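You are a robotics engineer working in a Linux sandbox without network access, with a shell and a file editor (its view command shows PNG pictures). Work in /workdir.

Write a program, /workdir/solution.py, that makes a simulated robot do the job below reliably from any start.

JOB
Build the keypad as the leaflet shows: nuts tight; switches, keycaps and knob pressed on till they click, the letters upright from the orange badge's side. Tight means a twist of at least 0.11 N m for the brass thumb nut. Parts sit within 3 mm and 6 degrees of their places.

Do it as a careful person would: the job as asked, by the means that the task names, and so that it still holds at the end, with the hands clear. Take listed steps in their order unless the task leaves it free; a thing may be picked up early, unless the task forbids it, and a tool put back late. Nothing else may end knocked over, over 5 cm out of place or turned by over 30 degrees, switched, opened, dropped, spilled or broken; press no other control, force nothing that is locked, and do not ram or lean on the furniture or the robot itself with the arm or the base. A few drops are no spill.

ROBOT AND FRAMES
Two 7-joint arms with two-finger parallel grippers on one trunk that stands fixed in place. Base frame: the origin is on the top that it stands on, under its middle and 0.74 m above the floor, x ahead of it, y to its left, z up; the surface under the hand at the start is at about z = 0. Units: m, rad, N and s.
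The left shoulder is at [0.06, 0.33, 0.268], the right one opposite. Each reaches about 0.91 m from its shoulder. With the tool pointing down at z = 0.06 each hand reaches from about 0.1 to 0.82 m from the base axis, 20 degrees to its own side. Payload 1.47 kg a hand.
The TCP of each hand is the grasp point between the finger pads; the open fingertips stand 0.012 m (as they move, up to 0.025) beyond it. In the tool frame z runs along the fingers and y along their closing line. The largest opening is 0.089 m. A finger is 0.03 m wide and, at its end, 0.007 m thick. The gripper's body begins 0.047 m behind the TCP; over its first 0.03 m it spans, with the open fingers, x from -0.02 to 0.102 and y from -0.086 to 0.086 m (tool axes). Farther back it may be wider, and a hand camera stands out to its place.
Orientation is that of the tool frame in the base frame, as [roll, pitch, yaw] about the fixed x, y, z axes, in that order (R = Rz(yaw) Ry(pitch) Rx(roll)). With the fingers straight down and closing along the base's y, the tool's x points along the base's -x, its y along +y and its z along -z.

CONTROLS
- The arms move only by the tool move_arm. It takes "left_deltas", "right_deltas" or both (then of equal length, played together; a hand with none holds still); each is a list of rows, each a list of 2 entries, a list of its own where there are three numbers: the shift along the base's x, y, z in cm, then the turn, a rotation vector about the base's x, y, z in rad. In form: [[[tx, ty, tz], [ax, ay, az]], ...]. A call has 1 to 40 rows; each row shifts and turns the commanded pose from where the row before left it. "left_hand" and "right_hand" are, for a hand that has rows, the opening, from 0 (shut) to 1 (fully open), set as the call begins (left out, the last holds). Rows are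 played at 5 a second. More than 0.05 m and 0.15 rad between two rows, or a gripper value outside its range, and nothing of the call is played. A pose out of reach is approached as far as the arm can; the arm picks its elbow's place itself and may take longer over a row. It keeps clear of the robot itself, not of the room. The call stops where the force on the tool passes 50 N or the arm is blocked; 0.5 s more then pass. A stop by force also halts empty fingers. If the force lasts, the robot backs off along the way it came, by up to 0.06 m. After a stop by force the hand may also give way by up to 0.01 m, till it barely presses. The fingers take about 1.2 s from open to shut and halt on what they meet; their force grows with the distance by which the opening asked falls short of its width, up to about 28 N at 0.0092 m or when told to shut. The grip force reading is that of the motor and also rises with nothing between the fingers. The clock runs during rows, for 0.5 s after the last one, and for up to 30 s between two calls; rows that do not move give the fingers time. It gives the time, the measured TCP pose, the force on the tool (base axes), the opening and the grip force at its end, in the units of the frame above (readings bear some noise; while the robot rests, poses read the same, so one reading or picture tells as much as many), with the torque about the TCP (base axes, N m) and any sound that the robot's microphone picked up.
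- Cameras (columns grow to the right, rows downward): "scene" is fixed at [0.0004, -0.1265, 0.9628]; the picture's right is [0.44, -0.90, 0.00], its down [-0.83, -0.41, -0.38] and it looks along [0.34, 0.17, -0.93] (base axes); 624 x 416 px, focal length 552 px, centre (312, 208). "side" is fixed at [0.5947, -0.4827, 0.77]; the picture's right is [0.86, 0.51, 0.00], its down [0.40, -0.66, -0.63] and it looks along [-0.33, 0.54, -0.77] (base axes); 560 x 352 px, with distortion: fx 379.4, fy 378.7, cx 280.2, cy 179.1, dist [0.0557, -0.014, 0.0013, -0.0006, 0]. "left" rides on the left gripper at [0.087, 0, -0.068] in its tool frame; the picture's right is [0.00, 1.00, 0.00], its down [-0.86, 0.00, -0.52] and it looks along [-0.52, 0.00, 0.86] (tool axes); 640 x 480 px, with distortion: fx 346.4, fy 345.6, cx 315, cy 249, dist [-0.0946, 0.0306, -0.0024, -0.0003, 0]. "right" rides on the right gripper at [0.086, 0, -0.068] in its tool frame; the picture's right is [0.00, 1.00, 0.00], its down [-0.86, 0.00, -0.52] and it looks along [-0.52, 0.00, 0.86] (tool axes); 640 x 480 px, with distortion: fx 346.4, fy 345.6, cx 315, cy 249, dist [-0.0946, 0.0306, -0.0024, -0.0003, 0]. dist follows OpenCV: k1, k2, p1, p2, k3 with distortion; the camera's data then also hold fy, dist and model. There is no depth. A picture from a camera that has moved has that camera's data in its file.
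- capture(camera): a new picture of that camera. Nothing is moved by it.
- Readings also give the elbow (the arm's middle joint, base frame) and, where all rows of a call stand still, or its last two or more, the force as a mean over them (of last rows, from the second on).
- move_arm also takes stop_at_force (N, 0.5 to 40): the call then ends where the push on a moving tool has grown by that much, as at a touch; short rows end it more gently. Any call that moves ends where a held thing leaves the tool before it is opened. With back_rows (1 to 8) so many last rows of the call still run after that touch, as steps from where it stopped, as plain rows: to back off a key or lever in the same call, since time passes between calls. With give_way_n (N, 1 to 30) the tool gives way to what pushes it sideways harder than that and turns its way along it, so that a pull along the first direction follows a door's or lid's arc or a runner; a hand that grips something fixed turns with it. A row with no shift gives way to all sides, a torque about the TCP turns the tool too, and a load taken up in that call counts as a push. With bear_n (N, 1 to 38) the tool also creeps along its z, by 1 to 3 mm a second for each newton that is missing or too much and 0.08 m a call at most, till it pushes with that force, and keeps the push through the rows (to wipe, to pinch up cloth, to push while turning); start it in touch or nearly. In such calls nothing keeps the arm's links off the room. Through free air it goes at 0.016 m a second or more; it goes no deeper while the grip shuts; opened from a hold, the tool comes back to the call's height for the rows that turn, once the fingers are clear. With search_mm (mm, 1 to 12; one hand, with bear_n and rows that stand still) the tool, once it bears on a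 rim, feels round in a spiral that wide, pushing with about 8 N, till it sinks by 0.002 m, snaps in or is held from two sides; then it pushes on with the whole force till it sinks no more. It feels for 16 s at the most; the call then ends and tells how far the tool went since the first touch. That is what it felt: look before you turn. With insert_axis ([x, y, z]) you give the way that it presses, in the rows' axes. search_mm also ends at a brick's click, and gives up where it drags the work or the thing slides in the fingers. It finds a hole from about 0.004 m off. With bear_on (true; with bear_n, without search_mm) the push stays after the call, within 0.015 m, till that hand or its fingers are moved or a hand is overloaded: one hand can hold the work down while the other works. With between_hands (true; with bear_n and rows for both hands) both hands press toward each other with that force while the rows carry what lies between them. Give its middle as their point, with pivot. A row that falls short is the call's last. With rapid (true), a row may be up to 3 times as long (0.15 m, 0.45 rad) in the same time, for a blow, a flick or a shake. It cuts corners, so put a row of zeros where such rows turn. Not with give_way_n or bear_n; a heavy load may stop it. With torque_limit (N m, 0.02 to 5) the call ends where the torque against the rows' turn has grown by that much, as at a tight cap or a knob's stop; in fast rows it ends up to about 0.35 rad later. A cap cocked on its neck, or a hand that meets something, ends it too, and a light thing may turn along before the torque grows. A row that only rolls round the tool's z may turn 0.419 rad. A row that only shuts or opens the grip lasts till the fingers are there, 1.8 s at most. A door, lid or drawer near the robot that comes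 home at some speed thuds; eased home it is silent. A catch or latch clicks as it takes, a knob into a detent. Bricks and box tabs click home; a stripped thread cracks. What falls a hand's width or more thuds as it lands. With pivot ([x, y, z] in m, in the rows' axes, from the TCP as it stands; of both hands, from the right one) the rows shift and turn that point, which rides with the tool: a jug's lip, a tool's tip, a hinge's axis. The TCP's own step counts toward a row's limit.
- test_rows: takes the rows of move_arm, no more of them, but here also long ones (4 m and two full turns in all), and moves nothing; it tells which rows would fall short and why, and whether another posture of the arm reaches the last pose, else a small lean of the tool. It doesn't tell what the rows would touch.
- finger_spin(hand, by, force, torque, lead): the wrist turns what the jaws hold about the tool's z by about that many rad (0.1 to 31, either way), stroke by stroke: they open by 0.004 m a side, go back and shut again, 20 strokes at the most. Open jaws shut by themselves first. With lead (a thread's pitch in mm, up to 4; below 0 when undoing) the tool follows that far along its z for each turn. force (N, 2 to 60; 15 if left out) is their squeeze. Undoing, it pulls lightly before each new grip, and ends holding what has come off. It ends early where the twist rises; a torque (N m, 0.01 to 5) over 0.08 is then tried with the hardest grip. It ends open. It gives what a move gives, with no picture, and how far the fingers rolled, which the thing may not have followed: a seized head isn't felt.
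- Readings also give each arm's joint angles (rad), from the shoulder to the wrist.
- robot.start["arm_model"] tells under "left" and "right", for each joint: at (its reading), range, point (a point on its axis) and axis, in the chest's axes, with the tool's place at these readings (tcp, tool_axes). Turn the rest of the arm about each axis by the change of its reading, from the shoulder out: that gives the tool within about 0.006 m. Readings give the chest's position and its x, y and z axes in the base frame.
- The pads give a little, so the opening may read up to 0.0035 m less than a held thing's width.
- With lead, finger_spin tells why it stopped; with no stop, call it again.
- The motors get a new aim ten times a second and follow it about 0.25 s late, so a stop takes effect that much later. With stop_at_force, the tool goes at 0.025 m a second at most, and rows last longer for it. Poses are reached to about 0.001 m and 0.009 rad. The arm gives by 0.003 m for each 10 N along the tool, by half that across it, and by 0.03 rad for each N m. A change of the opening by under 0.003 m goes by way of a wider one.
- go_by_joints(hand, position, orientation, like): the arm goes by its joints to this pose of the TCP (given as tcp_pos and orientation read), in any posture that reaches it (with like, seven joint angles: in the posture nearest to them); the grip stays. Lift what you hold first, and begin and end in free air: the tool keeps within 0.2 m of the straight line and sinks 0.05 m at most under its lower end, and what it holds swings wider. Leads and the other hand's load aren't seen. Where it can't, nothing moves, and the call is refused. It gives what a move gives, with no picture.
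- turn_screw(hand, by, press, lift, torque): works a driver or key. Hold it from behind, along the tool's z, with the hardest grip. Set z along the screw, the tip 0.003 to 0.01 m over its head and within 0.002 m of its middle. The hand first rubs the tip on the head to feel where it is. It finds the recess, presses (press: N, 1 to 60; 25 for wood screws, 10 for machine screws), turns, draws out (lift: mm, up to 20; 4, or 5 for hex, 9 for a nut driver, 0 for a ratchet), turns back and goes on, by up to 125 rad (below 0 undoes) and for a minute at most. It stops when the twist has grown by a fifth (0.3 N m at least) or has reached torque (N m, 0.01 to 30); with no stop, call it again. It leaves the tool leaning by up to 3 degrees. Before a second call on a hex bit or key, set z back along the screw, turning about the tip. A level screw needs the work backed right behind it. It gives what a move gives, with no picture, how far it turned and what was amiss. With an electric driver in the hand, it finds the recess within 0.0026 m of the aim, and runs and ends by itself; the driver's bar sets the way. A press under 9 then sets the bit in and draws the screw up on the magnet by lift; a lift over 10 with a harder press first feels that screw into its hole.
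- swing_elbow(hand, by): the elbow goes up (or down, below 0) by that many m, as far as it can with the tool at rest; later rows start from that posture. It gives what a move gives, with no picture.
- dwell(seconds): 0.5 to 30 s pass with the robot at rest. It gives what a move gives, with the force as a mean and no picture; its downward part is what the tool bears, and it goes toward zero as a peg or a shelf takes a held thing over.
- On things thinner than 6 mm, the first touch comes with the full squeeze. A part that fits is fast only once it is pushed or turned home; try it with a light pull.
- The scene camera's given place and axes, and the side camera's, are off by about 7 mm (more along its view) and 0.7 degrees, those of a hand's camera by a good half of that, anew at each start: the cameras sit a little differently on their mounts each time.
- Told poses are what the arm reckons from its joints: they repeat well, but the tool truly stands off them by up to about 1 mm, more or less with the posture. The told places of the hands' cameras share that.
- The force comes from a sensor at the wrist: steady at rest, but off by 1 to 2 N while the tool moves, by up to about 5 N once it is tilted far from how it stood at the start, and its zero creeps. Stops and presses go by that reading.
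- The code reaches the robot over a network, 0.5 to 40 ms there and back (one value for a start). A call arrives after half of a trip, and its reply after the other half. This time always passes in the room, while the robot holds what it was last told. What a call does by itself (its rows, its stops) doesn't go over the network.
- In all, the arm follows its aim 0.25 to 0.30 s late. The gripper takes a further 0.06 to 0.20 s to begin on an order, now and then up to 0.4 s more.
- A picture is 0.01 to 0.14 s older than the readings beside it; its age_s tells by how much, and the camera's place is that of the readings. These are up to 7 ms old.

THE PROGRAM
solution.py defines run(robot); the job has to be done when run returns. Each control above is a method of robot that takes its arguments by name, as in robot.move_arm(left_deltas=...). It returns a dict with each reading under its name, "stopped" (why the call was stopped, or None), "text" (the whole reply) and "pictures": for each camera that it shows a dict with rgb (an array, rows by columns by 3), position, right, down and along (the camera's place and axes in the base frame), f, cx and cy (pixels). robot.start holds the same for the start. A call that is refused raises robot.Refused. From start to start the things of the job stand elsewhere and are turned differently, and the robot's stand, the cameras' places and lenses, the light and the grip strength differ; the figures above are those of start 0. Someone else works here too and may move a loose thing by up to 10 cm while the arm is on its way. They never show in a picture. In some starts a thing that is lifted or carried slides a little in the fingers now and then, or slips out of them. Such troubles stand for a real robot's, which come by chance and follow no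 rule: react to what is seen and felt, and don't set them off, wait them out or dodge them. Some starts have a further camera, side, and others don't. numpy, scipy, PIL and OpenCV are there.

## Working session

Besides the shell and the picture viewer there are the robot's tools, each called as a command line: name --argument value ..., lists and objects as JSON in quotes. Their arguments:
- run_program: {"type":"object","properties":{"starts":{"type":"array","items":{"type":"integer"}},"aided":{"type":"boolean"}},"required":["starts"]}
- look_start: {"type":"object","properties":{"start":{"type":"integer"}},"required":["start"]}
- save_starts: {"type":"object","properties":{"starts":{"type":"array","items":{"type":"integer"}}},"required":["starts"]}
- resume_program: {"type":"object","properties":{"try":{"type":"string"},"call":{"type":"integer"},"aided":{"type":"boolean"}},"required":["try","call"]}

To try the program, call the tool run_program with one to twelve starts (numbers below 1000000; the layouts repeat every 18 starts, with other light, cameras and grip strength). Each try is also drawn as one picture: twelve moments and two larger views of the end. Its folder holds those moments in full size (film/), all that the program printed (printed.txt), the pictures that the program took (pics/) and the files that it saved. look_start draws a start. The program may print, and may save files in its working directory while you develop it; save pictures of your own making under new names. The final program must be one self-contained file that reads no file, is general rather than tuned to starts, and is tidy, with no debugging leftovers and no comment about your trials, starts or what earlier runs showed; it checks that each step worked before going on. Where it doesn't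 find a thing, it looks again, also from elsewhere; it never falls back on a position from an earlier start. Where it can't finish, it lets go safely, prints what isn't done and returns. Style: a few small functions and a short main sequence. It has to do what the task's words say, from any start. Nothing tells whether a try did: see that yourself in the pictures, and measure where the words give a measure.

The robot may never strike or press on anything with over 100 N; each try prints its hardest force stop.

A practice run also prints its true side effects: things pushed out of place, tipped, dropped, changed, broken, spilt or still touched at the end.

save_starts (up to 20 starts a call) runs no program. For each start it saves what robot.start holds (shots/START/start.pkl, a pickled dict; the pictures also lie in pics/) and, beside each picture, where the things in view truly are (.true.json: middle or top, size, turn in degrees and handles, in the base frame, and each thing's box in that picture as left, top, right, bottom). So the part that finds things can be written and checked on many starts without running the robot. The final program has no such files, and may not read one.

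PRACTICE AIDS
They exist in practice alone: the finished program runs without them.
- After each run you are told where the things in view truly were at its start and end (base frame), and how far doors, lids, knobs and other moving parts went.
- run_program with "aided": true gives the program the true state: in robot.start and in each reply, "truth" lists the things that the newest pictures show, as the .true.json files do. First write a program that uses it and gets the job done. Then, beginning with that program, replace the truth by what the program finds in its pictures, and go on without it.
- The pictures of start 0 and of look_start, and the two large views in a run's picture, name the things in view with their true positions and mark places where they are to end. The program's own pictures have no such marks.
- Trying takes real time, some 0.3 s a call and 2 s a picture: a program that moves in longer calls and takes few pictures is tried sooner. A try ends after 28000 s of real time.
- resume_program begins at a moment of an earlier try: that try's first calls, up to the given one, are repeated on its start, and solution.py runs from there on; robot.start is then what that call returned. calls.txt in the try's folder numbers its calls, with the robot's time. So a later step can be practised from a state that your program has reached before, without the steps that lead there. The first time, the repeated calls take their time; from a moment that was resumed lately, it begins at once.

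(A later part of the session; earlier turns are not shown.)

```bash
cd /workdir; cat dev/p4*; cat tmp/n1.py; cat tmp/r2.py
```

```text
# ------------------------------------------------------------------ finding things

# The parts of the kit and how many there are of each.
STRIPS = ['foam', 'circuit', 'plate']
LONG, SMALL = ['base', *STRIPS], ['nut', 'switch', *CAPS, 'knob']
KIT = {**dict.fromkeys(LONG + SMALL, 1), 'nut': 2, 'switch': 5}

# Each keycap's legend, its width in mm, and whether it is paler (1) or darker (-1) than the cap.
LEGENDS = {'red': ('ESC', 11.6, 1), 'green': ('GO', 8.6, 1), 'yellow': ('ON', 8.2, -1), 'blue': ('UP', 7.8, 1),
           'white': ('RUN', 11.6, -1)}


@lru_cache(None)
def lettering(kind):
    """A picture of the keycap's legend, with 4 pixels to the mm."""
    word, width, ink = LEGENDS[kind]
    page = cv2.putText(np.zeros((160, 400), np.uint8), word, (20, 120), cv2.FONT_HERSHEY_SIMPLEX, 4, 255, 16)
    x, y, w, h = cv2.boundingRect(page)
    half = round(width * 2)
    letters = cv2.resize(np.float32(page[y:y + h, x:x + w]), (2 * half, 18), interpolation=cv2.INTER_AREA)
    return ink * cv2.GaussianBlur(np.pad(letters, ((5, 5), (25 - half, 25 - half))), (0, 0), 1.2)


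def read_legend(views, kind, T, trust=0.0):
    """The keycap's pose, turned so that its legend reads best, and how well it does; about 0 is middling."""
    face = (grid(15.5 - np.arange(32), np.arange(54) - 26.5, [48])[:, [1, 0, 2]] * MM / 4).reshape(32, 54, 3)
    poses, matches = T @ about(Z, turns(4)), np.array([trust, 0, 0, 0])
    views = [view for view in views if unit(view.eye - T[:3, 3]) @ T[:3, 2] > 0.3]
    for k, turned in enumerate(poses):
        for view in views:
            patch = sample(view.rgb, view.project(apply(turned, face))).mean(2)
            matches[k] += (cv2.matchTemplate(patch, lettering(kind), cv2.TM_CCOEFF_NORMED).max() - 0.55) / len(views)
    return poses[matches.argmax()], matches.max()


def colour_score(views, shape, poses, count):
    """How well the pictures show the shape's paints where it would be at each of the poses; about 1 at best."""
    speckles, poses, total = shape.speckles(count), np.float32(poses), 0
    eyes = apply(inv(poses), np.float32([view.eye for view in views])) - np.float32(shape.middle)
    far = norm(eyes, axis=-1, keepdims=True)
    eyes *= far.reshape(-1, len(views), 1).mean(0) ** 2 / far ** 3
    for paint, rows in speckles.items():
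        points = apply(poses, rows[:, :3])
        for k, view in enumerate(views):
            facing = np.maximum(eyes[..., k, :] @ rows[:, 3:].T, 0)
            total += (facing * view.evidence(paint, view.pixels(points))).sum(-1)
    return total * 4 / sum(map(len, speckles.values())) / len(views)


def climb(views, shape, poses, stride, count):
    """Improves the poses on the colour score, by steps up to the stride along and about their axes.
    Gives those that did best, the best first, with their scores."""
    middle, poses = pose(shape.middle), poses.reshape(-1, 4, 4)
    moving = np.diag(stride)[np.flatnonzero(stride)]
    for scale in np.geomspace(1, 0.15, 9):
        steps = scale * np.vstack([np.zeros(6), moving, -moving])
        scores = colour_score(views, shape, poses[:, None] @ middle @ pose(steps[:, :3], steps[:, 3:]) @ inv(middle), count)
        up, down = np.split(scores[:, 1:] - scores[:, :1], 2, axis=1)
        step = (up - down) / (np.maximum(-2 * (up + down), np.abs(up - down)) + 1e-3) @ moving * scale
        poses = poses @ middle @ pose(step[:, :3], step[:, 3:]) @ inv(middle)
        poses = poses[np.argsort(-scores.max(1))[:max(6, int(0.7 * len(poses)))]]
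    scores = colour_score(views, shape, poses, count)
    return poses[np.argsort(-scores)], np.sort(scores)[::-1]


def rough_poses(views, shape, point, count):
    """Poses of a small part near the point, an upright one first, with their colour scores."""
    centred = pose(-shape.middle)
    upright = pose(point + grid([-3, 3], [-3, 3], [0]) * MM)[:, None] @ about(Z, np.array([0, 30, 60]) * DEG)
    tumbled = about(Z, turns(8))[:, None, None] @ about(X, np.array([35, 90, 130, 180]) * DEG)[:, None] @ about(Z, [0, 45 * DEG])
    first, scores = climb(views, shape, upright @ centred, [4 * MM] * 3 + [0, 0, 0.3], count)
    others, more = climb(views, shape, pose(apply(first[0], shape.middle)) @ tumbled @ centred, [2.5 * MM] * 3 + [0.3] * 3, count)
    return np.vstack([first[:1], others]), np.r_[scores[0], more - 0.08]


def locate(views, part, blockers=()):
    """The part's pose near where it is thought to be, however it lies, and the share of its edges that were found."""
    shape, found = part.shape, []
    if part.kind in LONG:
        guesses = part.pose @ pose(grid([-8, 8], [-4, 4], [0]) * MM)
        flat = climb(views, shape, level(guesses), [6 * MM, 5 * MM, 4 * MM, 0, 0, 0.05], 1200)[0][0]
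        free = climb(views, shape, guesses, [6 * MM, 5 * MM, 4 * MM, 0.12, 0.04, 0.05], 1200)[0][0]
        raised = along(Z, 8 * MM) @ level(guesses)
        rolled = [climb(views, shape, raised @ about(X, roll), [6 * MM] * 3 + [0.2, 0.04, 0.05], 1200)[0][0]
                  for roll in (-35 * DEG, 35 * DEG) if part.kind in STRIPS]
        guesses, over, count = np.array([flat, free, *rolled, part.pose]), about(Z, np.pi), 1200
    else:
        guesses, count = rough_poses(views, shape, part.centre, 250)[0][:5], 250
        over = pose(shape.middle) @ about(X, np.pi) @ pose(-shape.middle)
    for T in [*guesses, *guesses @ over]:
        upright = tilt(T) < 1e-4
        T, share = fit_edges(views, shape, T, [2 * MM] * 3 + [0.004 if upright else 0.2] * 2 + [0.2], blockers)
        T, match = read_legend(views, part.kind, T) if part.kind in CAPS else (T, 0)
        sunk = sum(np.mean(other.shape.bodies[0].distance(apply(inv(other.pose) @ T, shape.skin), 0) < -2 * MM) for other in blockers)
        merit = share + 0.5 * match + 0.3 * colour_score(views, shape, T[None], count)[0] - 2 * sunk
        found.append((merit + upright * (0.02 if part.kind in LONG else 0.08), T, share))
    return max(found, key=lambda fit: fit[0])[1:]


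class Plan:
    """The table from above, pieced together from pictures."""

    def __init__(self, views, room):
        tops = [room.ground(TABLE)] + [part.covers(TABLE) * (part.centre[2] + 5 * MM) for part in room.all(*LONG)]
        self.points, self.bare = TABLE + np.multiply.outer(np.max(tops, 0) + 9 * MM, Z), ~np.any(tops, 0)
        self.views, self.pixels = views, [view.pixels(np.float32(self.points)) for view in views]
        self.weights = [np.float32(unit(view.eye - self.points)[..., 2] ** 6) for view in views]
        self.explain(room.things)

    def explain(self, things):
        for view in self.views:
            view.explain(things)

    def evidence(self, paints):
        total, shown = 0, 0.03
        for view, pixels, weight in zip(self.views, self.pixels, self.weights):
            total += weight * np.max([view.evidence(paint, pixels) for paint in paints], 0)
            shown += weight * view.unexplained.take(pixels)
        return total / shown

    def patches(self, paints, half, yaws, count):
        """Poses of the rectangles of that half size which stand out most in these paints, with their merits."""
        evidence, rim = self.evidence(paints), 8 * MM
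        cells = np.arange(-int((norm(half) + rim) / CELL) - 1, int((norm(half) + rim) / CELL) + 2)
        offsets = grid(cells, cells, [0]).reshape(len(cells), len(cells), 3) * CELL
        merit, best = np.full(evidence.shape, -9.0), np.zeros(evidence.shape)
        for yaw in yaws:
            out = (np.abs(apply(about(Z, -yaw), offsets))[..., :2] - half).max(-1)
            inside, around = out < 0, (out > 2 * MM) & (out < rim)
            found = cv2.filter2D(evidence, -1, np.float32(inside / inside.sum() - 0.6 * around / around.sum()))
            merit, best = np.maximum(merit, found), np.where(found > merit, yaw, best)
        while merit.max() > 0.35 and count:
            cell, count = np.unravel_index(merit.argmax(), merit.shape), count - 1
            yield pose(self.points[cell], best[cell] * Z), merit.max()
            merit[norm(self.points - self.points[cell], axis=2) < 1.5 * half.min()] = -9

    def heaps(self):
        """Bodies that cover the heaps of cloth."""
        for paint in ('red', 'orange', 'mustard', 'green'):
            mask = np.uint8((cv2.blur(self.evidence([paint]), (5, 5)) > 0.2) & self.bare)
            count, labels = cv2.connectedComponents(cv2.morphologyEx(mask, cv2.MORPH_OPEN, np.ones((15, 15))))
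            for k in range(1, count):
                foot = TABLE[labels == k]
                top = 0.6 * foot + 0.4 * foot.mean(0) + 70 * MM * Z
                yield Thing('cloth', pose(), Shape(Solid(paint, foot, foot + 20 * MM * Z, top)))

    def nearest(self, point):
        """The four pictures that show the point best."""
        shown = [view for view in self.views if view.shows(view.project(point), 12)] or self.views
        return sorted(shown, key=lambda view: norm(view.eye - point) - view.unexplained.take(view.pixels(point)))[:4]


def find_furniture(views, room):
    """Finds the wooden board and the leaflet behind it."""
    shape = SHAPES['board']
    for board, _ in Plan(views, room).patches(['wood'], shape.half[:2], np.arange(-102, -77, 3) * DEG, 1):
        board = climb(views, shape, board @ along(Z, -9 * MM), [4 * MM, 4 * MM, 0, 0, 0, 0.02], 3000)[0][0]
        board = fit_edges(views, Shape(shape.solids[0]), board, [3 * MM, 3 * MM, 1e-5, 1e-4, 1e-4, 0.02])[0]
        guesses = board @ pose(grid(np.linspace(-0.16, 0.16, 9), [0.145, 0.185], [0]))
        leaflet = climb(views, SHAPES['leaflet'], guesses, [20 * MM, 20 * MM, 0, 0, 0, 0.08], 2000)[0][0]
        room.things += [Thing('board', board), Thing('leaflet', leaflet)]


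def find_long_parts(plan, room, known):
    """Finds the base and the loose strips, where they stand out or where they were known to be."""
    for kind in (kind for kind in LONG if kind not in room.fitted and not room.all(kind)):
        guesses = [part for part in known if part.kind == kind]
        shape = guesses[0].shape if guesses else SHAPES[kind]
        paints = [SHAPES[layer].solids[0].paint for layer in LONG if layer == kind or (kind == 'base' and layer in room.fitted)]
        guesses += [Thing(kind, T @ along(Z, -5 * MM), shape) for T, _ in plan.patches(paints, shape.half[:2], turns(72)[:36], 1)]
        fits = [(*locate(plan.nearest(part.centre), part), part) for part in guesses]
        if fits:
            T, _, part = max(fits, key=lambda fit: fit[1])
            part.pose = T
            room.things.append(part)
            plan.explain(room.things)


def find_small_parts(plan, room):
    """Finds as many of each small part as are still loose, the likeliest first."""
    missing, suspects = {kind: KIT[kind] - room.fitted.count(kind) for kind in SMALL}, []
    labels = [Thing('label', board.pose @ pose([231 * MM, -112 * MM, 0])) for board in room.all('board')]
    for kind in filter(missing.get, SMALL):
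        for T, merit in plan.patches(list(SHAPES[kind].speckles(80)), np.full(2, 8 * MM), [0.0], 14):
            poses, scores = rough_poses(plan.nearest(T[:3, 3]), SHAPES[kind], T[:3, 3], 80)
            part = Thing(kind, poses[scores.argmax()])
            doubts = sum(other.kind == kind and norm(other.centre - part.centre) < 10 * MM for other in room.mistakes)
            doubts += sum(label.covers(part.centre) for label in labels)  # the board's label looks like a switch
            suspects.append((scores.max() * merit * 0.6 ** doubts, part))
    for score, part in sorted(suspects, key=lambda suspect: -suspect[0]):
        if missing[part.kind] and score > 0.15 and all(norm(part.centre - other.centre) > 10 * MM for other in room.all(*SMALL)):
            room.things.append(part)
            missing[part.kind] -= 1


def map_table(views, room):
    """Finds all that lies on the table anew; once the base is known for sure, only the loose things."""
    known = room.all(*LONG)
    if any(base.sure for base in room.all('base')):
        room.things = room.all('stand', 'columns', 'board', 'leaflet', 'base')
    else:
        room.things = room.all('stand', 'columns')
        find_furniture(views, room)
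    plan = Plan(views, room)
    find_long_parts(plan, room, known)
    room.things += plan.heaps()
    find_small_parts(Plan(views, room), room)
exec(open('/workdir/tmp/y2.py').read().split("if __name__")[0])
L=read_log('045_start251')
ims=[]
for a in (65,72):
    V=[view_of(l) for l in L[a:a+2]]; room=room_of(L[a]); part=min(room.all('nut'),key=lambda p:norm(p.centre-[.37,-.046,0] if a==65 else p.centre-[.27,-.087,0]))
    for v in V: v.explain(room.but(part))
    shape=part.shape; G,S=rough_poses(V,shape,part.centre,250); over = pose(shape.middle) @ about(X, np.pi) @ pose(-shape.middle)
    print(S.round(2))
    bl=room.all(*LONG)
    for T0 in [*G[:5],*G[:5]@over]:
        up=tilt(T0)<1e-4
        T,s=fit_edges(V,shape,T0,[2*MM]*3+[0.004 if up else 0.2]*2+[0.2],bl)
        print(int(up),'from',(apply(T0,shape.middle)*1e3).round(1),round(tilt(T0)/DEG),'->',(apply(T,shape.middle)*1e3).round(1),round(tilt(T)/DEG),'share %.2f col %.2f'%(s,colour_score(V,shape,T[None],250)[0]))
    T,s=locate(V,part,bl); ims+=[overlay(v,[(shape,T)],45,4) for v in V]
    t=[t for t in L[a+1]['truth'] if 'nut' in t['name'] and t['tilt']>90][0]; Tt=pose(t['centre'])@about(X,np.pi)@pose(-shape.middle)
    T,s=fit_edges(V,shape,Tt,[2*MM]*3+[0.004]*2+[0.2],bl); print('true',np.array(t['centre'])*1e3,(apply(T,shape.middle)*1e3).round(1),s,colour_score(V,shape,T[None],250)[0]); ims+=[overlay(v,[(shape,T)],45,4) for v in V]
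sheet(ims,4)
exec(open('/workdir/tmp/y2.py').read().split("if __name__")[0])
import pickle
def mk(t):
    v=View.__new__(View); v.rgb=t[0].astype(np.float32); v.focal,v.centre,v.dist,v.camera=t[1:5]; v.eye=v.camera[:3,3]
    v.fingers=[Thing('finger',T,s) for T,s in zip(t[5],(FINGER,LINKAGE)*2)]; return v
C=[(a,b,[mk(t) for t in V],K,z) for a,b,V,K,z in pickle.load(open('/workdir/tmp/rev.pkl','rb'))]
KS=keypad_shape(['nut']*16); TOPS=Shape(*[Solid(s.paint,apply(S,s.corners)) for k,S in STEPS[10:] for s in SHAPES[k].solids])
def rises(views,K,slack,radii=(7,5,4,3,2,2)):
    parts=[Thing(k,K@S) for k,S in STEPS[10:]]
    F=[fit_edges(views,p.shape,p.pose,slack,[o for o in parts if o is not p],radii) for p in parts]
    return np.array([(T-p.pose)[2,3] for p,(T,s) in zip(parts,F)])*1e3,np.array([s for T,s in F])
def rel(r): return r-np.sort(r)[1]
res={}
for a,b,V,K,z in C:
    z=np.array(z,bool); out={}
    K2=fit_edges(V,KS,K,LYING,radii=(9,6,4,3,2,2))[0]
    out['old']=rel(rises(V,K2,LAID)[0])
    out['tight']=rel(rises(V,K2,[0.1*MM,0.1*MM,2*MM,0.003,0.003,0.05])[0])
    K3=fit_edges(V,KS,K,[2*MM,2*MM,2*MM,0.003,0.01,0.05],radii=(9,6,4,3,2,2))[0]
    out['tight,z']=rel(rises(V,K3,[0.1*MM,0.1*MM,2*MM,0.003,0.003,0.05])[0])
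    out['tight.03,z']=rel(rises(V,K3,[0.03*MM,0.03*MM,2*MM,0.001,0.001,0.05])[0])
    per=[rises([v],fit_edges([v],KS,K,[2*MM,2*MM,2*MM,0.003,0.01,0.05],radii=(9,6,4,3,2,2))[0],[0.03*MM,0.03*MM,2*MM,0.001,0.001,0.05])[0] for v in V]
    out['each']=rel(np.mean(per,0))
    for k,r in out.items(): res.setdefault(k,[[],[]]); res[k][0]+=list(r[~z]); res[k][1]+=list(r[z])
    print(a,b,z*1,out['tight.03,z'].round(1),[p.round(1) for p in per])
for k,(n,p) in res.items(): print(k,'seated max',np.sort(n)[-5:].round(2),'proud',np.sort(p).round(2))
```

```bash
cd /workdir; cat dev/p2* dev/p3*; cat dev/sabot.py
```

```text
# ---------------------------------------------------------------- pictures

# Each paint's log brightness, warmth and greenness, and how far these may be off.
PAINTS = {
    'mat': [(4.55, -0.38, 0.075), (0.7, 0.15, 0.06)], 'wood': [(4.85, 0.61, 0.1), (0.7, 0.16, 0.06)],
    'red': [(4.35, 1.15, -0.4), (1, 0.65, 0.3)], 'green': [(4.35, -0.2, 0.68), (0.9, 0.5, 0.45)],
    'yellow': [(4.55, 1.65, 0.6), (0.9, 0.7, 0.35)], 'blue': [(4.4, -0.95, -0.01), (0.9, 0.45, 0.1)],
    'white': [(5.3, 0.13, 0.045), (0.85, 0.22, 0.07)], 'black': [(3.3, 0.1, 0.07), (0.8, 0.9, 0.15)],
    'brass': [(4.7, 0.95, 0.28), (1.2, 0.55, 0.13)], 'steel': [(5.2, 0.13, 0.045), (1, 0.22, 0.07)],
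    'foam': [(4.1, 0.08, 0.03), (0.45, 0.2, 0.07)], 'purple': [(4.8, -0.22, -0.35), (0.8, 0.3, 0.2)],
    'orange': [(4.7, 1.4, 0.1), (1.2, 0.6, 0.22)], 'mustard': [(4.3, 1.45, 0.55), (1.3, 0.8, 0.38)],
    'paper': [(5.2, 0.15, 0.05), (0.9, 0.3, 0.1)],
}
GROUNDS = np.float32([PAINTS['mat'][0], PAINTS['wood'][0]])


def sample(image, uv, how=cv2.INTER_LINEAR):
    """The image's values at pixel places of any shape."""
    flat = np.asarray(uv, np.float32).reshape(-1, 2)
    block = np.resize(flat, (len(flat) // 512 + 1, 512, 2))
    values = cv2.remap(image, block, None, how, borderMode=cv2.BORDER_REPLICATE)
    return values.reshape(-1, *image.shape[2:])[:len(flat)].reshape(*np.shape(uv)[:-1], *image.shape[2:])


def tones_of(rgb):
    """Log brightness, warmth and greenness."""
    return np.log(rgb + np.float32(6)) @ np.float32([[1 / 3, 1, -0.5], [1 / 3, 0, 1], [1 / 3, -1, -0.5]])


def colour_cast(rgb):
    """The shift of the tones at which the picture shows the most of both the mat and the wood."""
    casts = np.float32(grid([0], np.arange(-0.7, 0.7, 0.05), np.arange(-0.2, 0.2, 0.025)))
    off = tones_of(rgb[::10, ::10]).reshape(-1, 1, 1, 3) - GROUNDS[:, None] - casts
    return casts[(np.abs(off) < (1.2, 0.1, 0.04)).all(-1).sum(0).prod(0).argmax()]


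def even_tones(rgb, cast):
    """The tones with the light evened out by way of the mat and the wood in view, from a guess at the cast."""
    tones = tones_of(rgb)
    off = tones[::4, ::4] - GROUNDS[:, None, None]
    for gate in ((1, 0.25, 0.08), (1, 0.15, 0.06), (1.3, 0.14, 0.05)):
        weight = np.exp(-(np.square(np.square((off - cast) / gate))).sum(3, keepdims=True)) + 1e-9
        cast = (off * weight).sum((0, 1, 2)) / weight.sum()
    light = np.concatenate([off * weight, weight], 3).sum(0)
    light = cv2.GaussianBlur(light, (0, 0), 3) + 0.05 * cv2.GaussianBlur(light, (0, 0), 12) + 0.005 * light.mean((0, 1))
    return tones - cv2.resize(np.float32(light[..., :3] / light[..., 3:]), rgb.shape[1::-1])


class View:
    """A hand camera's picture, with the pose of the tool that carried the camera."""

    def __init__(self, picture, tool, mount, width, cast=0.0):
        self.rgb, self.cast = picture['rgb'].astype(np.float32), cast
        self.focal = np.array([picture['f'], picture.get('fy', picture['f'])])
        self.centre = np.array([picture['cx'], picture['cy']])
        self.dist = np.array(picture.get('dist', np.zeros(5)))
        self.camera = tool @ mount
        self.eye = self.camera[:3, 3]
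        self.fingers = [Thing('finger', tool @ F, shape) for F in finger_poses(width) for shape in (FINGER, LINKAGE)]
        self.unexplained, self.maps = None, {}

    @cached_property
    def likeness(self):
        """For each paint, how well each pixel matches it, from 0 to 100."""
        tones = cv2.split(even_tones(self.rgb, self.cast))
        misses = {paint: sum(cv2.pow((tone - middle) / half, 6) for tone, middle, half in zip(tones, *box))
                  for paint, box in PAINTS.items()}
        misses['brass'] = np.where(self.rgb[..., 0] > 242, np.minimum(misses['brass'], 0.6), misses['brass'])  # glare
        return {paint: np.int8(100 / (1 + miss)) for paint, miss in misses.items()}

    def explain(self, things):
        """From now on, what these things and the fingers account for is no evidence of anything else."""
        solids = [(solid.paint, apply(thing.pose, solid.skin)) for thing in self.fingers + things for solid in thing.shape.solids]
        masks = {}
        for paint, points in sorted(solids, key=lambda solid: solid[1][:, 2].max()):
            uv = self.project(points[(points - self.eye) @ self.camera[:3, 2] > 0.02])
            if paint != 'wood' and self.shows(uv, -40).any():
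                outline = cv2.convexHull(uv.round().astype(np.int32))
                for under in masks.values() if paint in ('foam', 'green', 'purple') else ():
                    cv2.fillConvexPoly(under, outline, 0)
                paint = 'green' if paint == 'hole' else paint  # the circuit board shows through the plate
                cv2.fillConvexPoly(masks.setdefault(paint, np.zeros(self.rgb.shape[:2], np.uint8)), outline, 1)
        self.unexplained, self.maps = np.ones(self.rgb.shape[:2], bool), {}
        self.unexplained[[0, -1]] = self.unexplained[:, [0, -1]] = False
        for paint, mask in masks.items():
            theirs = True if paint in ('robot', 'paper') else self.likeness[paint] > 15
            self.unexplained &= ~(theirs & (cv2.dilate(mask, np.ones((7, 7))) > 0))

    def pixels(self, points):
        """The flat index of the pixel where each point shows; of one on the border, if it lies outside."""
        u, v = np.moveaxis(self.project(points) + 0.5, -1, 0).astype(np.int32)
        height, width = self.rgb.shape[:2]
        return v.clip(0, height - 1) * width + u.clip(0, width - 1)

    def evidence(self, paint, pixels):
        """How much these pixels speak for the paint (up to 1) or against it (down to -1)."""
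        if paint not in self.maps:
            match = self.likeness[paint] / np.float32(100)
            ground = np.maximum(self.likeness['mat'], self.likeness['wood'] * (paint != 'wood')) / np.float32(100)
            self.maps[paint] = np.int8(100 * self.unexplained * (match * (1 - 0.7 * ground) - (1 - match) * (0.4 + 0.6 * ground)))
        return self.maps[paint].take(pixels) / np.float32(100)

    def project(self, points):
        q = (points - self.eye.astype(points.dtype)) @ self.camera[:3, :3].astype(points.dtype)
        x, y = (np.clip(q[..., k] / np.maximum(q[..., 2], 1e-3), -1.6, 1.6) for k in (0, 1))
        k1, k2, p1, p2, k3 = self.dist.tolist()
        r2 = x * x + y * y
        gain = 1 + r2 * (k1 + r2 * (k2 + r2 * k3))
        return np.stack([x * gain + 2 * p1 * x * y + p2 * (r2 + 2 * x * x),
                         y * gain + p1 * (r2 + 2 * y * y) + 2 * p2 * x * y], -1) * self.focal + self.centre

    def shows(self, uv, border=5):
        return ((uv > border) & (uv < np.array(self.rgb.shape[1::-1]) - 1 - border)).all(-1)

    def edge_points(self, shape, T, blockers=()):
        """The shape's visible edge points in its own frame, with their pixels and normals there."""
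        eye = apply(inv(T), self.eye)
        found = np.vstack([solid.edges(eye) for solid in shape.solids])
        found = found[self.shows(self.project(apply(T, found[:, :3])))]
        found = found[~shape.hides(eye, found[:, :3], -0.02 * MM)]
        for thing in blockers:
            local = inv(thing.pose)
            found = found[~thing.shape.hides(apply(local, self.eye), apply(local @ T, found[:, :3]), 0.7 * MM)]
        uv = self.project(apply(T, found[:, :3]))
        run = unit(self.project(apply(T, found[:, :3] + 0.1 * MM * found[:, 3:])) - uv)
        return found[:, :3], uv, np.c_[run[:, 1], -run[:, 0]]

    def nearest_edges(self, uv, normal, radius):
        """The shift along each normal to the picture's edge there, and how clear that edge is, from 0 to 1."""
        steps = np.arange(-radius - 1, radius + 1.1, 0.5)
        line = uv[:, None] + steps[:, None] * normal[:, None]
        across = np.c_[-normal[:, 1], normal[:, 0]][:, None]
        profile = sum(sample(self.rgb, line + k * across, cv2.INTER_CUBIC) for k in (-1, 0, 1)) / 3
        slope = norm(profile[:, 2:] - profile[:, :-2], axis=2) / np.sqrt(profile.mean((1, 2)) / 80 + 0.1)[:, None]
        shift, height = best_peak(slope, np.sqrt(slope) * np.exp(-(steps[1:-1] / radius) ** 2))
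        return shift, np.clip(height / 12, 0, 1) ** 2

    def finger_edges(self, finger, uv, normal, radius):
        """The same for the outline of a finger, where the picture steps from dark to bright."""
        mask = np.zeros(self.rgb.shape[:2], np.float32)
        for solid in FINGER.solids:
            cv2.fillConvexPoly(mask, cv2.convexHull(self.project(apply(finger, solid.corners)).round().astype(np.int32)), 1)
        outward = np.trunc(1.1 * (sample(mask, uv - 2.5 * normal) - sample(mask, uv + 2.5 * normal)))
        steps = np.arange(-radius - 3, radius + 3.1, 0.5)
        grey = sample(self.rgb, uv[:, None] + steps[:, None] * (outward[:, None] * normal)[:, None], cv2.INTER_CUBIC).mean(2)
        inside, outside, rise = grey[:, :-12], grey[:, 12:], grey[:, 7:-5] - grey[:, 5:-7]
        shift, height = best_peak(rise, rise / (inside + 20) * (outside > 1.5 * inside + 8))
        return outward * shift, 1.0 * (height > 5)


def best_peak(curves, merit):
    """For curves sampled each half pixel about a middle: the place and height of the peak with the most merit."""
    before, peak, after = curves[:, :-2], curves[:, 1:-1], curves[:, 2:]
    merit = merit[:, 1:-1] * (peak >= before) * (peak > after)
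    best = np.arange(len(curves)), merit.argmax(1)
    fraction = 0.5 * (before - after)[best] / np.minimum((before - 2 * peak + after)[best], -1e-6)
    return (best[1] - merit.shape[1] // 2 + np.clip(fraction, -1, 1)) / 2, peak[best] * (merit[best] > 0)


def edge_rates(view, frame, points, uv, normal):
    """How far the edge points shift along their normals for a small motion of the frame on which they ride."""
    rate = np.stack([((view.project(apply(frame, points + 1e-5 * e)) - uv) * normal).sum(1) / 1e-5 for e in (X, Y, Z)], 1)
    return np.c_[rate, np.cross(points, rate)]


def robust_step(rows, radius, slack, moved):
    """The motion that best explains rows of (rates, shifts, weights), held back by the slack about the first guess,
    and the share of the edges that agree with it."""
    J, shift, weight = (np.concatenate(column) for column in zip(*rows))
    stiffness, step = 1 / np.square(slack), np.zeros(6)
    for scale in (1.0, 0.6, 0.4, 0.3, 0.25, 0.25):
        w = weight / (1 + ((shift - J @ step) / (scale * radius)) ** 2) ** 2 / (0.5 * radius) ** 2
        step = np.linalg.solve(J.T @ (J * w[:, None]) + np.diag(stiffness), J.T @ (w * shift) - stiffness * moved)
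    return step, np.sum(weight * (np.abs(shift - J @ step) < 0.9)) / max(len(shift), 40)


def fit_edges(views, shape, T, slack, blockers=(), radii=(7, 5, 4, 3, 2, 2)):
    """Refines a pose on the pictures' edges. Gives it and the share of its edges that were found."""
    moved, share = np.zeros(6), 0.0
    for radius in radii:
        rows = []
        for view in views:
            points, uv, normal = view.edge_points(shape, T, [*view.fingers, *blockers])
            rows.append((edge_rates(view, T, points, uv, normal), *view.nearest_edges(uv, normal, radius)))
        change, share = robust_step(rows, radius, slack, moved)
        T, moved = T @ pose(change[:3], change[3:]), moved + change
    return T, share


def fit_mount(shots, mount):
    """Finds where the camera truly sits on the hand, from its fingers in shots of (picture, opening).
    Gives the mount and the share of the fingers' edges that were found."""
    moved, share = np.zeros(6), 0.0
    for radius in (30, 24, 18, 12, 8, 5, 3, 2, 2, 2):
        rows = []
        for picture, width in shots:
            view = View(picture, pose(), mount, width)
            for finger in finger_poses(width):
                points, uv, normal = view.edge_points(FINGER, finger)
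                rates = -edge_rates(view, mount, apply(inv(mount) @ finger, points), uv, normal)
                rows.append((rates, *view.finger_edges(finger, uv, normal, radius)))
        change, share = robust_step(rows, radius, [4 * MM] * 3 + [0.005] * 3, moved)
        mount, moved = mount @ pose(change[:3], change[3:]), moved + change
    return mount, share


# ------------------------------------------------------------------ the room

CELL = 2 * MM
TABLE = grid(np.arange(0, 0.62, CELL), np.arange(-0.6, 0.599, CELL), [0]).reshape(-1, 600, 3)


class Room:
    """All that the arms have to keep clear of. The parts that are fitted count as the base's own shape."""

    def __init__(self):
        self.things, self.fitted, self.mistakes = [Thing('stand', pose()), Thing('columns', pose())], [], []
        self.surveyed = False

    def all(self, *kinds):
        return [thing for thing in self.things if thing.kind in kinds]

    def but(self, *things):
        return [thing for thing in self.things if thing not in things]

    @property
    def keypad(self):
        if not self.all('base'):
            raise Trouble('the base is not to be seen')
        return self.all('base')[0]

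    def ground(self, points):
        """The height of the table or the board under the points."""
        return sum(8 * MM * board.covers(points) for board in self.all('board'))

    def litter(self, spot):
        """The loose parts that lie on that thing or right beside it."""
        return [part for part in self.all(*STRIPS, *SMALL) if spot.covers(apply(part.pose, part.shape.skin), 5 * MM).any()]

    def clearance(self, spheres, ignore=(), within=12 * MM):
        """The least gap between each stack of balls and the room, as far as it is under the reach given."""
        points, radii = spheres[..., :3], spheres[..., 3]
        gap = np.minimum.reduce([points[..., 2], 0.6 - np.abs(points[..., 1]), 0.64 - points[..., 0], radii + within]) - radii
        for thing in self.but(*ignore):
            reach = np.abs(thing.pose[:3, :3]) @ thing.shape.half + within
            near = np.logical_and.reduce([np.abs(points[..., k] - thing.centre[k]) < reach[k] + radii for k in range(3)])
            if near.any():
                local, r = apply(inv(thing.pose), points[near]), radii[near]
                gap[near] = np.minimum.reduce([gap[near]] + [s.distance(local, r + within) - r for s in thing.shape.bodies])
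        return gap.min(-1, initial=within)

    def hidden(self, eyes, point):
        """From which of the eyes something tall stands before the point."""
        rays = point + np.linspace(0.25, 1, 12)[:, None] * (eyes - point)[:, None]
        return self.clearance(balls(rays, 9 * MM)) < 0

    def leeway(self, points, things):
        """How far the ground is flat and free of these things around each point."""
        free = np.uint8(cv2.Laplacian(self.ground(TABLE), -1) == 0)
        for thing in things:
            for solid in thing.shape.solids[thing.kind == 'board':]:
                cells = (apply(thing.pose, solid.corners) - TABLE[0, 0])[:, [1, 0]] / CELL
                cv2.fillConvexPoly(free, cv2.convexHull(cells.round().astype(np.int32)), 0)
        return sample(cv2.distanceTransform(free, cv2.DIST_L2, 5), (points - TABLE[0, 0])[..., [1, 0]] / CELL) * CELL


def truths(tag):
    print(' TRUE', tag, ' '.join(f"{KIND[t['name']]} {t['centre'][2]*1e3:.1f}/{t['yaw']:.0f}/{t['tilt']}" for t in SPY['r'].truth if KIND.get(t['name']) in (*CAPS, 'knob')))
def sabotage(bench):
    kind = str(np.random.default_rng().choice(['red', 'green', 'yellow', 'blue', 'white', 'knob', 'red', 'white'])); print(' SABOTAGE', kind)
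    seat = dict(STEPS)[kind]; holds, widths, _ = upright_holds(kind)
    x = {'red': -5, 'white': 2, 'knob': 5}.get(kind, float(np.random.default_rng().choice([-4, 4])))
    tools = bench.room.keypad.pose @ seat @ along(X, x * MM) @ inv(holds[:2])
    for hand in sorted(bench.hands, key=lambda h: h.parked):
        for _, i in hand.choices(hover(tools), 0.0):
            if hand.travel(hover(tools[i])):
                hand.line(backed(tools[i]), step=6 * MM, opening=widths[0] + PLAY)
                hand.advance(20 * MM, force=4, step=4 * MM)
                hand.grip(widths[0] - 12 * MM)
                hand.line(backed(hand.aim, 4.5 * MM), step=0.5 * MM)
                hand.grip(widths[0] + PLAY)
                hand.withdraw()
                return
_keep = Bench.keep_at
def keep_at(self, step, tries):
    ok = _keep(self, step, tries=tries)
    if tries < 10:
        truths('after review')
        sabotage(self)
        ok = _keep(self, step, tries=tries)
        truths('after repair')
    return ok
Bench.keep_at = keep_at
_push = Bench.push_home
def push_home(self, part): truths('before push'); return _push(self, part)
Bench.push_home = push_home
```

```bash
cd /workdir; cat dev/p5*; cp old/solution_044_clean.py solution.py
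```

```text
# ------------------------------------------------------------------ arms

class Arm:
    """The kinematics of one arm, for a whole stack of postures at once."""

    def __init__(self, start, side):
        model, chest = start['arm_model'][side], np.array(start['chest position'])
        self.at, self.range = np.array(model['at']), np.array(model['range'])
        self.points, self.axes = model['point'] + chest, unit(np.array(model['axis']))
        self.tool = with_axes(model['tcp'] + chest, model['tool_axes'])

    def place(self, q):
        """The tool's pose, a point on each joint's axis and that axis."""
        T, points, axes = np.tile(np.eye(4), (len(q), 1, 1)), [], []
        for point, axis, angle in zip(self.points, self.axes, (q - self.at).T):
            points.append(apply(T, point))
            axes.append(T[:, :3, :3] @ axis)
            T = T @ pose(point) @ about(axis, angle) @ pose(-point)
        return T @ self.tool, np.stack(points, 1), np.stack(axes, 1)

    def solve(self, T, swivel=0.0):
        """Postures with the elbow up for these tool poses, and how far each is from a joint's limit."""
        out = T[:, :3, 3] - 0.2 * T[:, :3, 2] - self.points[0]
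        q = np.tile([0, 0, swivel, 2.0, 0, 1.14, 0], (len(T), 1))
        q[:, 0] = self.axes[0, 2] * np.arctan2(out[:, 1], out[:, 0])
        now, _, axes = self.place(q)
        q[:, 6] = np.arctan2((np.cross(now[:, :3, 0], T[:, :3, 0]) * axes[:, 6]).sum(1), (now * T)[:, :3, 0].sum(1))
        for _ in range(14):
            now, points, axes = self.place(q)
            error = np.c_[T[:, :3, 3] - now[:, :3, 3], 0.3 * turn_between(now, T)]
            J = np.concatenate([np.cross(axes, now[:, None, :3, 3] - points), 0.3 * axes], 2)
            J[:, 2] = 0
            step = (J @ np.linalg.solve(J.swapaxes(1, 2) @ J + 1e-4 * np.eye(6), error[..., None]))[..., 0]
            q = q + step / np.maximum(1, np.abs(step).max(1, keepdims=True) / 0.5)
        q[:, [0, 4, 6]] = (q[:, [0, 4, 6]] + np.pi) % (2 * np.pi) - np.pi
        spare = np.minimum(q - self.range[:, 0], self.range[:, 1] - q).min(1)
        return q, np.where(norm(error, axis=1) < MM, spare, -1)

    def balls(self, q):
        """Balls over the elbow, the forearm and the wrist."""
        points = self.place(q)[1]
        forearm = points[:, 3:4] + np.linspace(0, 1, 5)[:, None] * (points[:, 5:6] - points[:, 3:4])
        return balls(forearm, [0.105, 0.08, 0.065, 0.06, 0.06])

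    def strays(self, q):
        """Whether the tool swings wider or lower along these postures than go_by_joints lets it."""
        path = self.place(q)[0][:, :3, 3]
        return from_line(path, path[0], path[-1]).max() > 0.19 or path[:, 2].min() < path[[0, -1], 2].min() - 0.045


# Where the camera is meant to sit on the hand, the joints' margin, the least height for travel, the fingers' play.
MOUNT = with_axes([86.6 * MM, 0, -67.7 * MM], [[0, 1, 0], [-0.856, 0, -0.517], [-0.517, 0, 0.856]])
SPARE, HEADROOM, PLAY = 0.025, 32 * MM, 7 * MM

# Places in free air by way of which the left hand may travel; the right hand mirrors them.
VIAS = [(0.3, 0.17, 0.2), (0.28, 0.32, 0.3), (0.23, 0.08, 0.15)]


def hand_pose(at, yaw=0.0, lean=0.0):
    """Fingers down; at yaw 0 the camera is on the robot's side, and a lean above 0 raises it."""
    return pose(at) @ about(Z, yaw) @ DOWN @ about(Y, lean)


def backed(T, length=20 * MM):
    return T @ along(Z, -length)


def hover(T):
    """Where the hand waits before it closes in on a pose."""
    return along(Z, 22 * MM) @ backed(T, 28 * MM)


class Hand:
    """One arm with its gripper and camera. Its load sits at the pose 'hold' in the tool frame."""

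    def __init__(self, robot, side, room):
        self.robot, self.side, self.room, self.arm = robot, side, room, Arm(robot.start, side)
        self.sign = 1 if side == 'left' else -1
        self.rests = hand_pose([0.27, 0.4 * self.sign, 0.46], turns(8))
        self.reply, self.mount, self.cast, self.other, self.parked = robot.start, MOUNT, 0.0, None, True
        self.aim, self.load, self.hold, self.empty_width = self.tool, None, None, 0.0
        self.clicked, self.shunned = False, []

    def read(self, name):
        return np.array(self.reply[f'{self.side}_{name}'])

    @property
    def tool(self):
        return pose(self.read('tcp_pos'), Rotation.from_euler('xyz', self.read('orientation')).as_rotvec())

    @property
    def width(self):
        return float(self.read('width'))

    @property
    def stopped(self):
        return self.reply['stopped'] or ''

    def call(self, control, goal=None, **arguments):
        """Works one of the robot's controls, and heeds what is heard and whether the load is lost.
        Tells whether the hand got to its goal."""
        self.reply = control(**arguments)
        arrived = goal is not None and not self.stopped and 'out of reach' not in self.reply['text']
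        self.aim = goal if arrived else self.tool
        for sound in re.findall('snap|click|pop', ' '.join(re.findall('heard.*', self.reply['text']))):
            self.clicked = sound != 'pop'
        if self.load and ('left the tool' in self.stopped or self.width < self.empty_width):
            lost, self.load, self.room.surveyed = self.load, None, False
            if lost.kind in LONG:
                lost.pose, lost.sure = self.tool @ self.hold, False
                self.room.things.append(lost)
            raise Trouble(f'the {lost.kind} has slipped out of the fingers')
        return arrived

    def picture(self):
        return self.robot.capture(camera=self.side)['pictures'][self.side]

    def look(self):
        return View(self.picture(), self.tool, self.mount, self.width, self.cast)

    def line(self, *stops, step=25 * MM, opening=None, **options):
        """Moves straight from pose to pose. Tells whether it got to the last."""
        rows = []
        for start, stop in zip((self.aim, *stops), stops):
            shift, turn = stop[:3, 3] - start[:3, 3], turn_between(start, stop)
            count = int(np.clip(np.ceil(max(norm(shift) / step, norm(turn) / 0.14)), 1, 40 // len(stops)))
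            rows += [[(100 * shift / count).tolist(), (turn / count).tolist()]] * count
        if opening is not None:
            options[self.side + '_hand'] = float(np.clip(opening / OPEN, 0, 1))
        return self.call(self.robot.move_arm, None if 'bear_n' in options else stops[-1], **{self.side + '_deltas': rows}, **options)

    def grip(self, opening):
        self.line(self.aim, opening=opening)

    def advance(self, length, force, step=1 * MM):
        """Moves along the fingers, or back, till that force is met. Tells whether it went all the way."""
        return self.line(self.aim @ along(Z, length), step=step, stop_at_force=force)

    def withdraw(self):
        """Draws back. A load that turns out to be stuck is left where it was."""
        start = self.aim
        self.line(backed(start), hover(start), step=10 * MM, stop_at_force=18 if self.load and self.load.kind == 'base' else 7)
        if self.load and self.stopped:
            self.line(start, step=3 * MM, stop_at_force=15)
            self.release()
            raise Trouble('the part is stuck')

    def settle(self, T, span):
        """Comes down to the pose, over again till the play of the joints is made up for across that span."""
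        aim = T
        for _ in range(3):
            self.line(backed(aim, 8 * MM), aim, step=5 * MM)
            miss, turn = T[:3, 3] - self.tool[:3, 3], turn_between(self.tool, T)
            if norm(miss[:2]) + span * abs(turn[2]) < 0.35 * MM:
                break
            aim = pose(aim[:3, 3] + 0.7 * miss, 0.7 * turn) @ pose(-aim[:3, 3]) @ aim

    def release(self):
        """Lets go of the load and draws back."""
        self.grip(min(self.width + PLAY, OPEN))
        self.load.pose = self.tool @ self.hold
        self.room.things.append(self.load)
        self.load = None
        self.withdraw()

    @cached_property
    def barred(self):
        """Stretches along the columns and the parked other arm, and how far the robot keeps this hand from each."""
        tool, joints, _ = self.other.arm.place(self.other.arm.solve(self.other.rests[:1])[0])
        shoulder, elbow, wrist = joints[0, [0, 3, 5]]
        return [*((top * [1, 1, 0.175], top, 78 * MM) for top in (self.arm.points[0], shoulder)),
                (shoulder, elbow, 143 * MM), (elbow, wrist, 110 * MM), (wrist, tool[0, :3, 3], 110 * MM)]

    def keeps_off(self, T, own):
        """For each pose, whether these balls of the hand stay as far from the robot itself as the robot insists."""
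        points = apply(T, own[..., :3])
        return np.all([from_line(points, a, b) > reach + 0.7 * own[..., 3] for a, b, reach in self.barred], (0, -1))

    def reach(self, T):
        return norm((T[..., :3, 3] - self.arm.points[0])[..., :2], axis=-1)

    def strain(self, T):
        """A cost for reaching far, where the arm is less exact, and for poses like those that did not work."""
        likeness = (1 - norm(T[:, :3, 3] - other[:3, 3], axis=1) / 0.06 - norm(turn_between(other, T), axis=1) / 0.6
                    for other in self.shunned)
        return 3 * np.maximum(self.reach(T) - 0.45, 0) + sum(3 * np.maximum(like, 0) for like in likeness)

    def arm_room(self, q):
        return self.room.clearance(self.arm.balls(q), self.room.all('columns'))

    def margins(self, q):
        """For each posture, the room to spare in travel: about the hand with its load, about the arm, and underneath."""
        own = hand_balls(round(self.width, 3))
        if self.load:
            own = np.vstack([own, balls(apply(self.hold, self.load.shape.skin), 0)])
        points = apply(self.arm.place(q)[0], own[:, :3])
        hand = self.room.clearance(balls(points, np.maximum(own[:, 3], 10 * MM)))
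        return np.c_[hand, self.arm_room(q), points[..., 2].min(-1) - HEADROOM]

    def way_to(self, goal):
        """The postures on the shortest way to the goal that keeps clear of the room and, if it can, of the robot."""
        start, own = self.read('joint angles'), hand_balls(round(self.width, 3))
        least = np.minimum(self.margins(start[None]) - MM, 0)
        middle, ways = (start + goal) / 2, [[]]
        for via in self.arm.solve(hand_pose(np.multiply(VIAS, [1, self.sign, 1]), np.pi))[0]:
            ways += [[np.r_[(middle + share * (via - middle))[:6], roll]]
                     for share in (0.3, 1) for roll in (middle[6], start[6], goal[6])]
            ways += [[np.r_[via[:6], start[6]], np.r_[via[:6], goal[6]]]]
        for wary, way in product((True, False), ways):
            legs = [np.linspace(a, b, int(np.abs(b - a).max() / 0.05) + 3) for a, b in zip([start, *way], [*way, goal])]
            if any(map(self.arm.strays, legs)):
                continue
            q = np.vstack(legs)
            q = q[np.minimum(np.abs(q - start).max(1), np.abs(q - goal).max(1)) > 0.05]
            if not len(q) or ((self.margins(q) > least).all() and (not wary or self.keeps_off(self.arm.place(q)[0], own).all())):
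                return [*way, goal]
        return []

    def travel(self, T):
        """Goes through free air to the pose. Tells whether a way was found."""
        if not self.other.parked:
            self.other.park()
        way = self.way_to(self.arm.solve(T[None])[0][0])
        for posture in way:
            stop = T if posture is way[-1] else self.arm.place(posture[None])[0][0]
            try:
                self.parked = False
                self.call(self.robot.go_by_joints, stop, hand=self.side, position=stop[:3, 3].tolist(), like=posture.tolist(),
                          orientation=Rotation.from_matrix(stop[:3, :3]).as_euler('xyz').tolist())
            except self.robot.Refused:
                self.shunned.append(T)
                return False
            if self.stopped:
                raise Trouble(f'the {self.side} arm was stopped: {self.stopped}')
        return bool(way)

    def choices(self, poses, costs):
        """A few of the cheapest poses at which the hand can stand, as (cost, index)."""
        q, spare = self.arm.solve(poses)
        costs = costs + self.strain(poses) + 0.1 * norm(q - self.read('joint angles'), axis=1)
        good = np.argsort(costs)
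        good = good[((spare > SPARE) & self.keeps_off(poses, hand_balls(round(self.width, 3))))[good]]
        return [(costs[i], i) for i in good[(self.margins(q[good]) > 0).all(1)][:10]] if len(good) else []

    def go(self, poses, costs=0.0):
        """Travels to the best of the poses that can be reached."""
        if not any(self.travel(poses[i]) for _, i in self.choices(poses, costs)):
            raise Trouble(f'the {self.side} arm finds no way to where it is needed')

    def park(self):
        self.go(self.rests)
        self.parked = True

    def crowding(self, poses, shut, loose, part=None, gone=()):
        """A cost for closing in on each pose and drawing back, with the fingers loose and shut on the part,
        once some things are gone: low where there is room, endless where there is none."""
        q, spare = self.arm.solve(np.vstack([poses, hover(poses)]))
        reached = np.minimum(spare - SPARE, self.arm_room(q)).reshape(2, -1).min(0) > 0
        costs = np.where(reached, self.strain(hover(poses)), np.inf)
        for widths, ignore in ((loose, gone), (shut, [*gone, part])):
            good = np.flatnonzero(costs < np.inf)
            if len(good):
                own = np.array([hand_balls(width) for width in np.broadcast_to(widths, costs.shape)[good].round(3)])[:, None]
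                path = np.concatenate([backed(poses[good, None], np.array([0, 2, 4, 10, 20]) * MM), hover(poses[good, None])], 1)
                gaps = self.room.clearance(balls(apply(path, own[..., :3]), own[..., 3]), ignore, within=5 * MM) / MM
                free = (gaps[:, 0] > -0.8) & (gaps[:, 1:].min(1) > 0.8) & (widths is shut or self.keeps_off(path, own).all(1))
                costs[good] += np.where(free, np.maximum(3 - gaps[:, 2:].min(1), 0) / 3, np.inf)
        return costs

    def options(self, poses, shut, loose, costs, part=None):
        """A few of the cheapest poses on which the hand can close in, as (cost, index)."""
        shut, loose, costs = np.broadcast_arrays(shut, loose, costs + 0.1 * norm(turn_between(self.aim, poses), axis=1))
        order, found = np.argsort(costs)[:np.isfinite(costs).sum()][:4000], []
        for batch in np.split(order, range(100, len(order), 100)):
            if len(batch) and not (len(found) > 5 and costs[batch[0]] > min(found)[0] - 0.2):
                total = costs[batch] + self.crowding(poses[batch], shut[batch], loose[batch], part)
                found += [option for option in zip(total, batch) if option[0] < np.inf]
        return sorted(found)[:8]

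    def approach(self, poses, costs):
        """Carries the load to just short of the best of the poses, and gives its index."""
        for _, i in self.options(poses, self.width, self.width + PLAY, costs):
            if self.travel(hover(poses[i])):
                return i
        raise Trouble(f'the {self.side} hand finds no room where it is needed')

    def calibrate(self):
        """Learns from pictures of its own fingers over the table where the camera sits and what cast it has."""
        shots = []
        for opening in (22 * MM, 50 * MM, OPEN):
            self.grip(opening)
            shots.append((self.picture(), self.width))
        mount, share = fit_mount(shots, MOUNT)
        if share < 0.2:
            raise Trouble(f'the {self.side} camera does not show the fingers well')
        self.mount, self.cast = mount, colour_cast(shots[-1][0]['rgb'])
```

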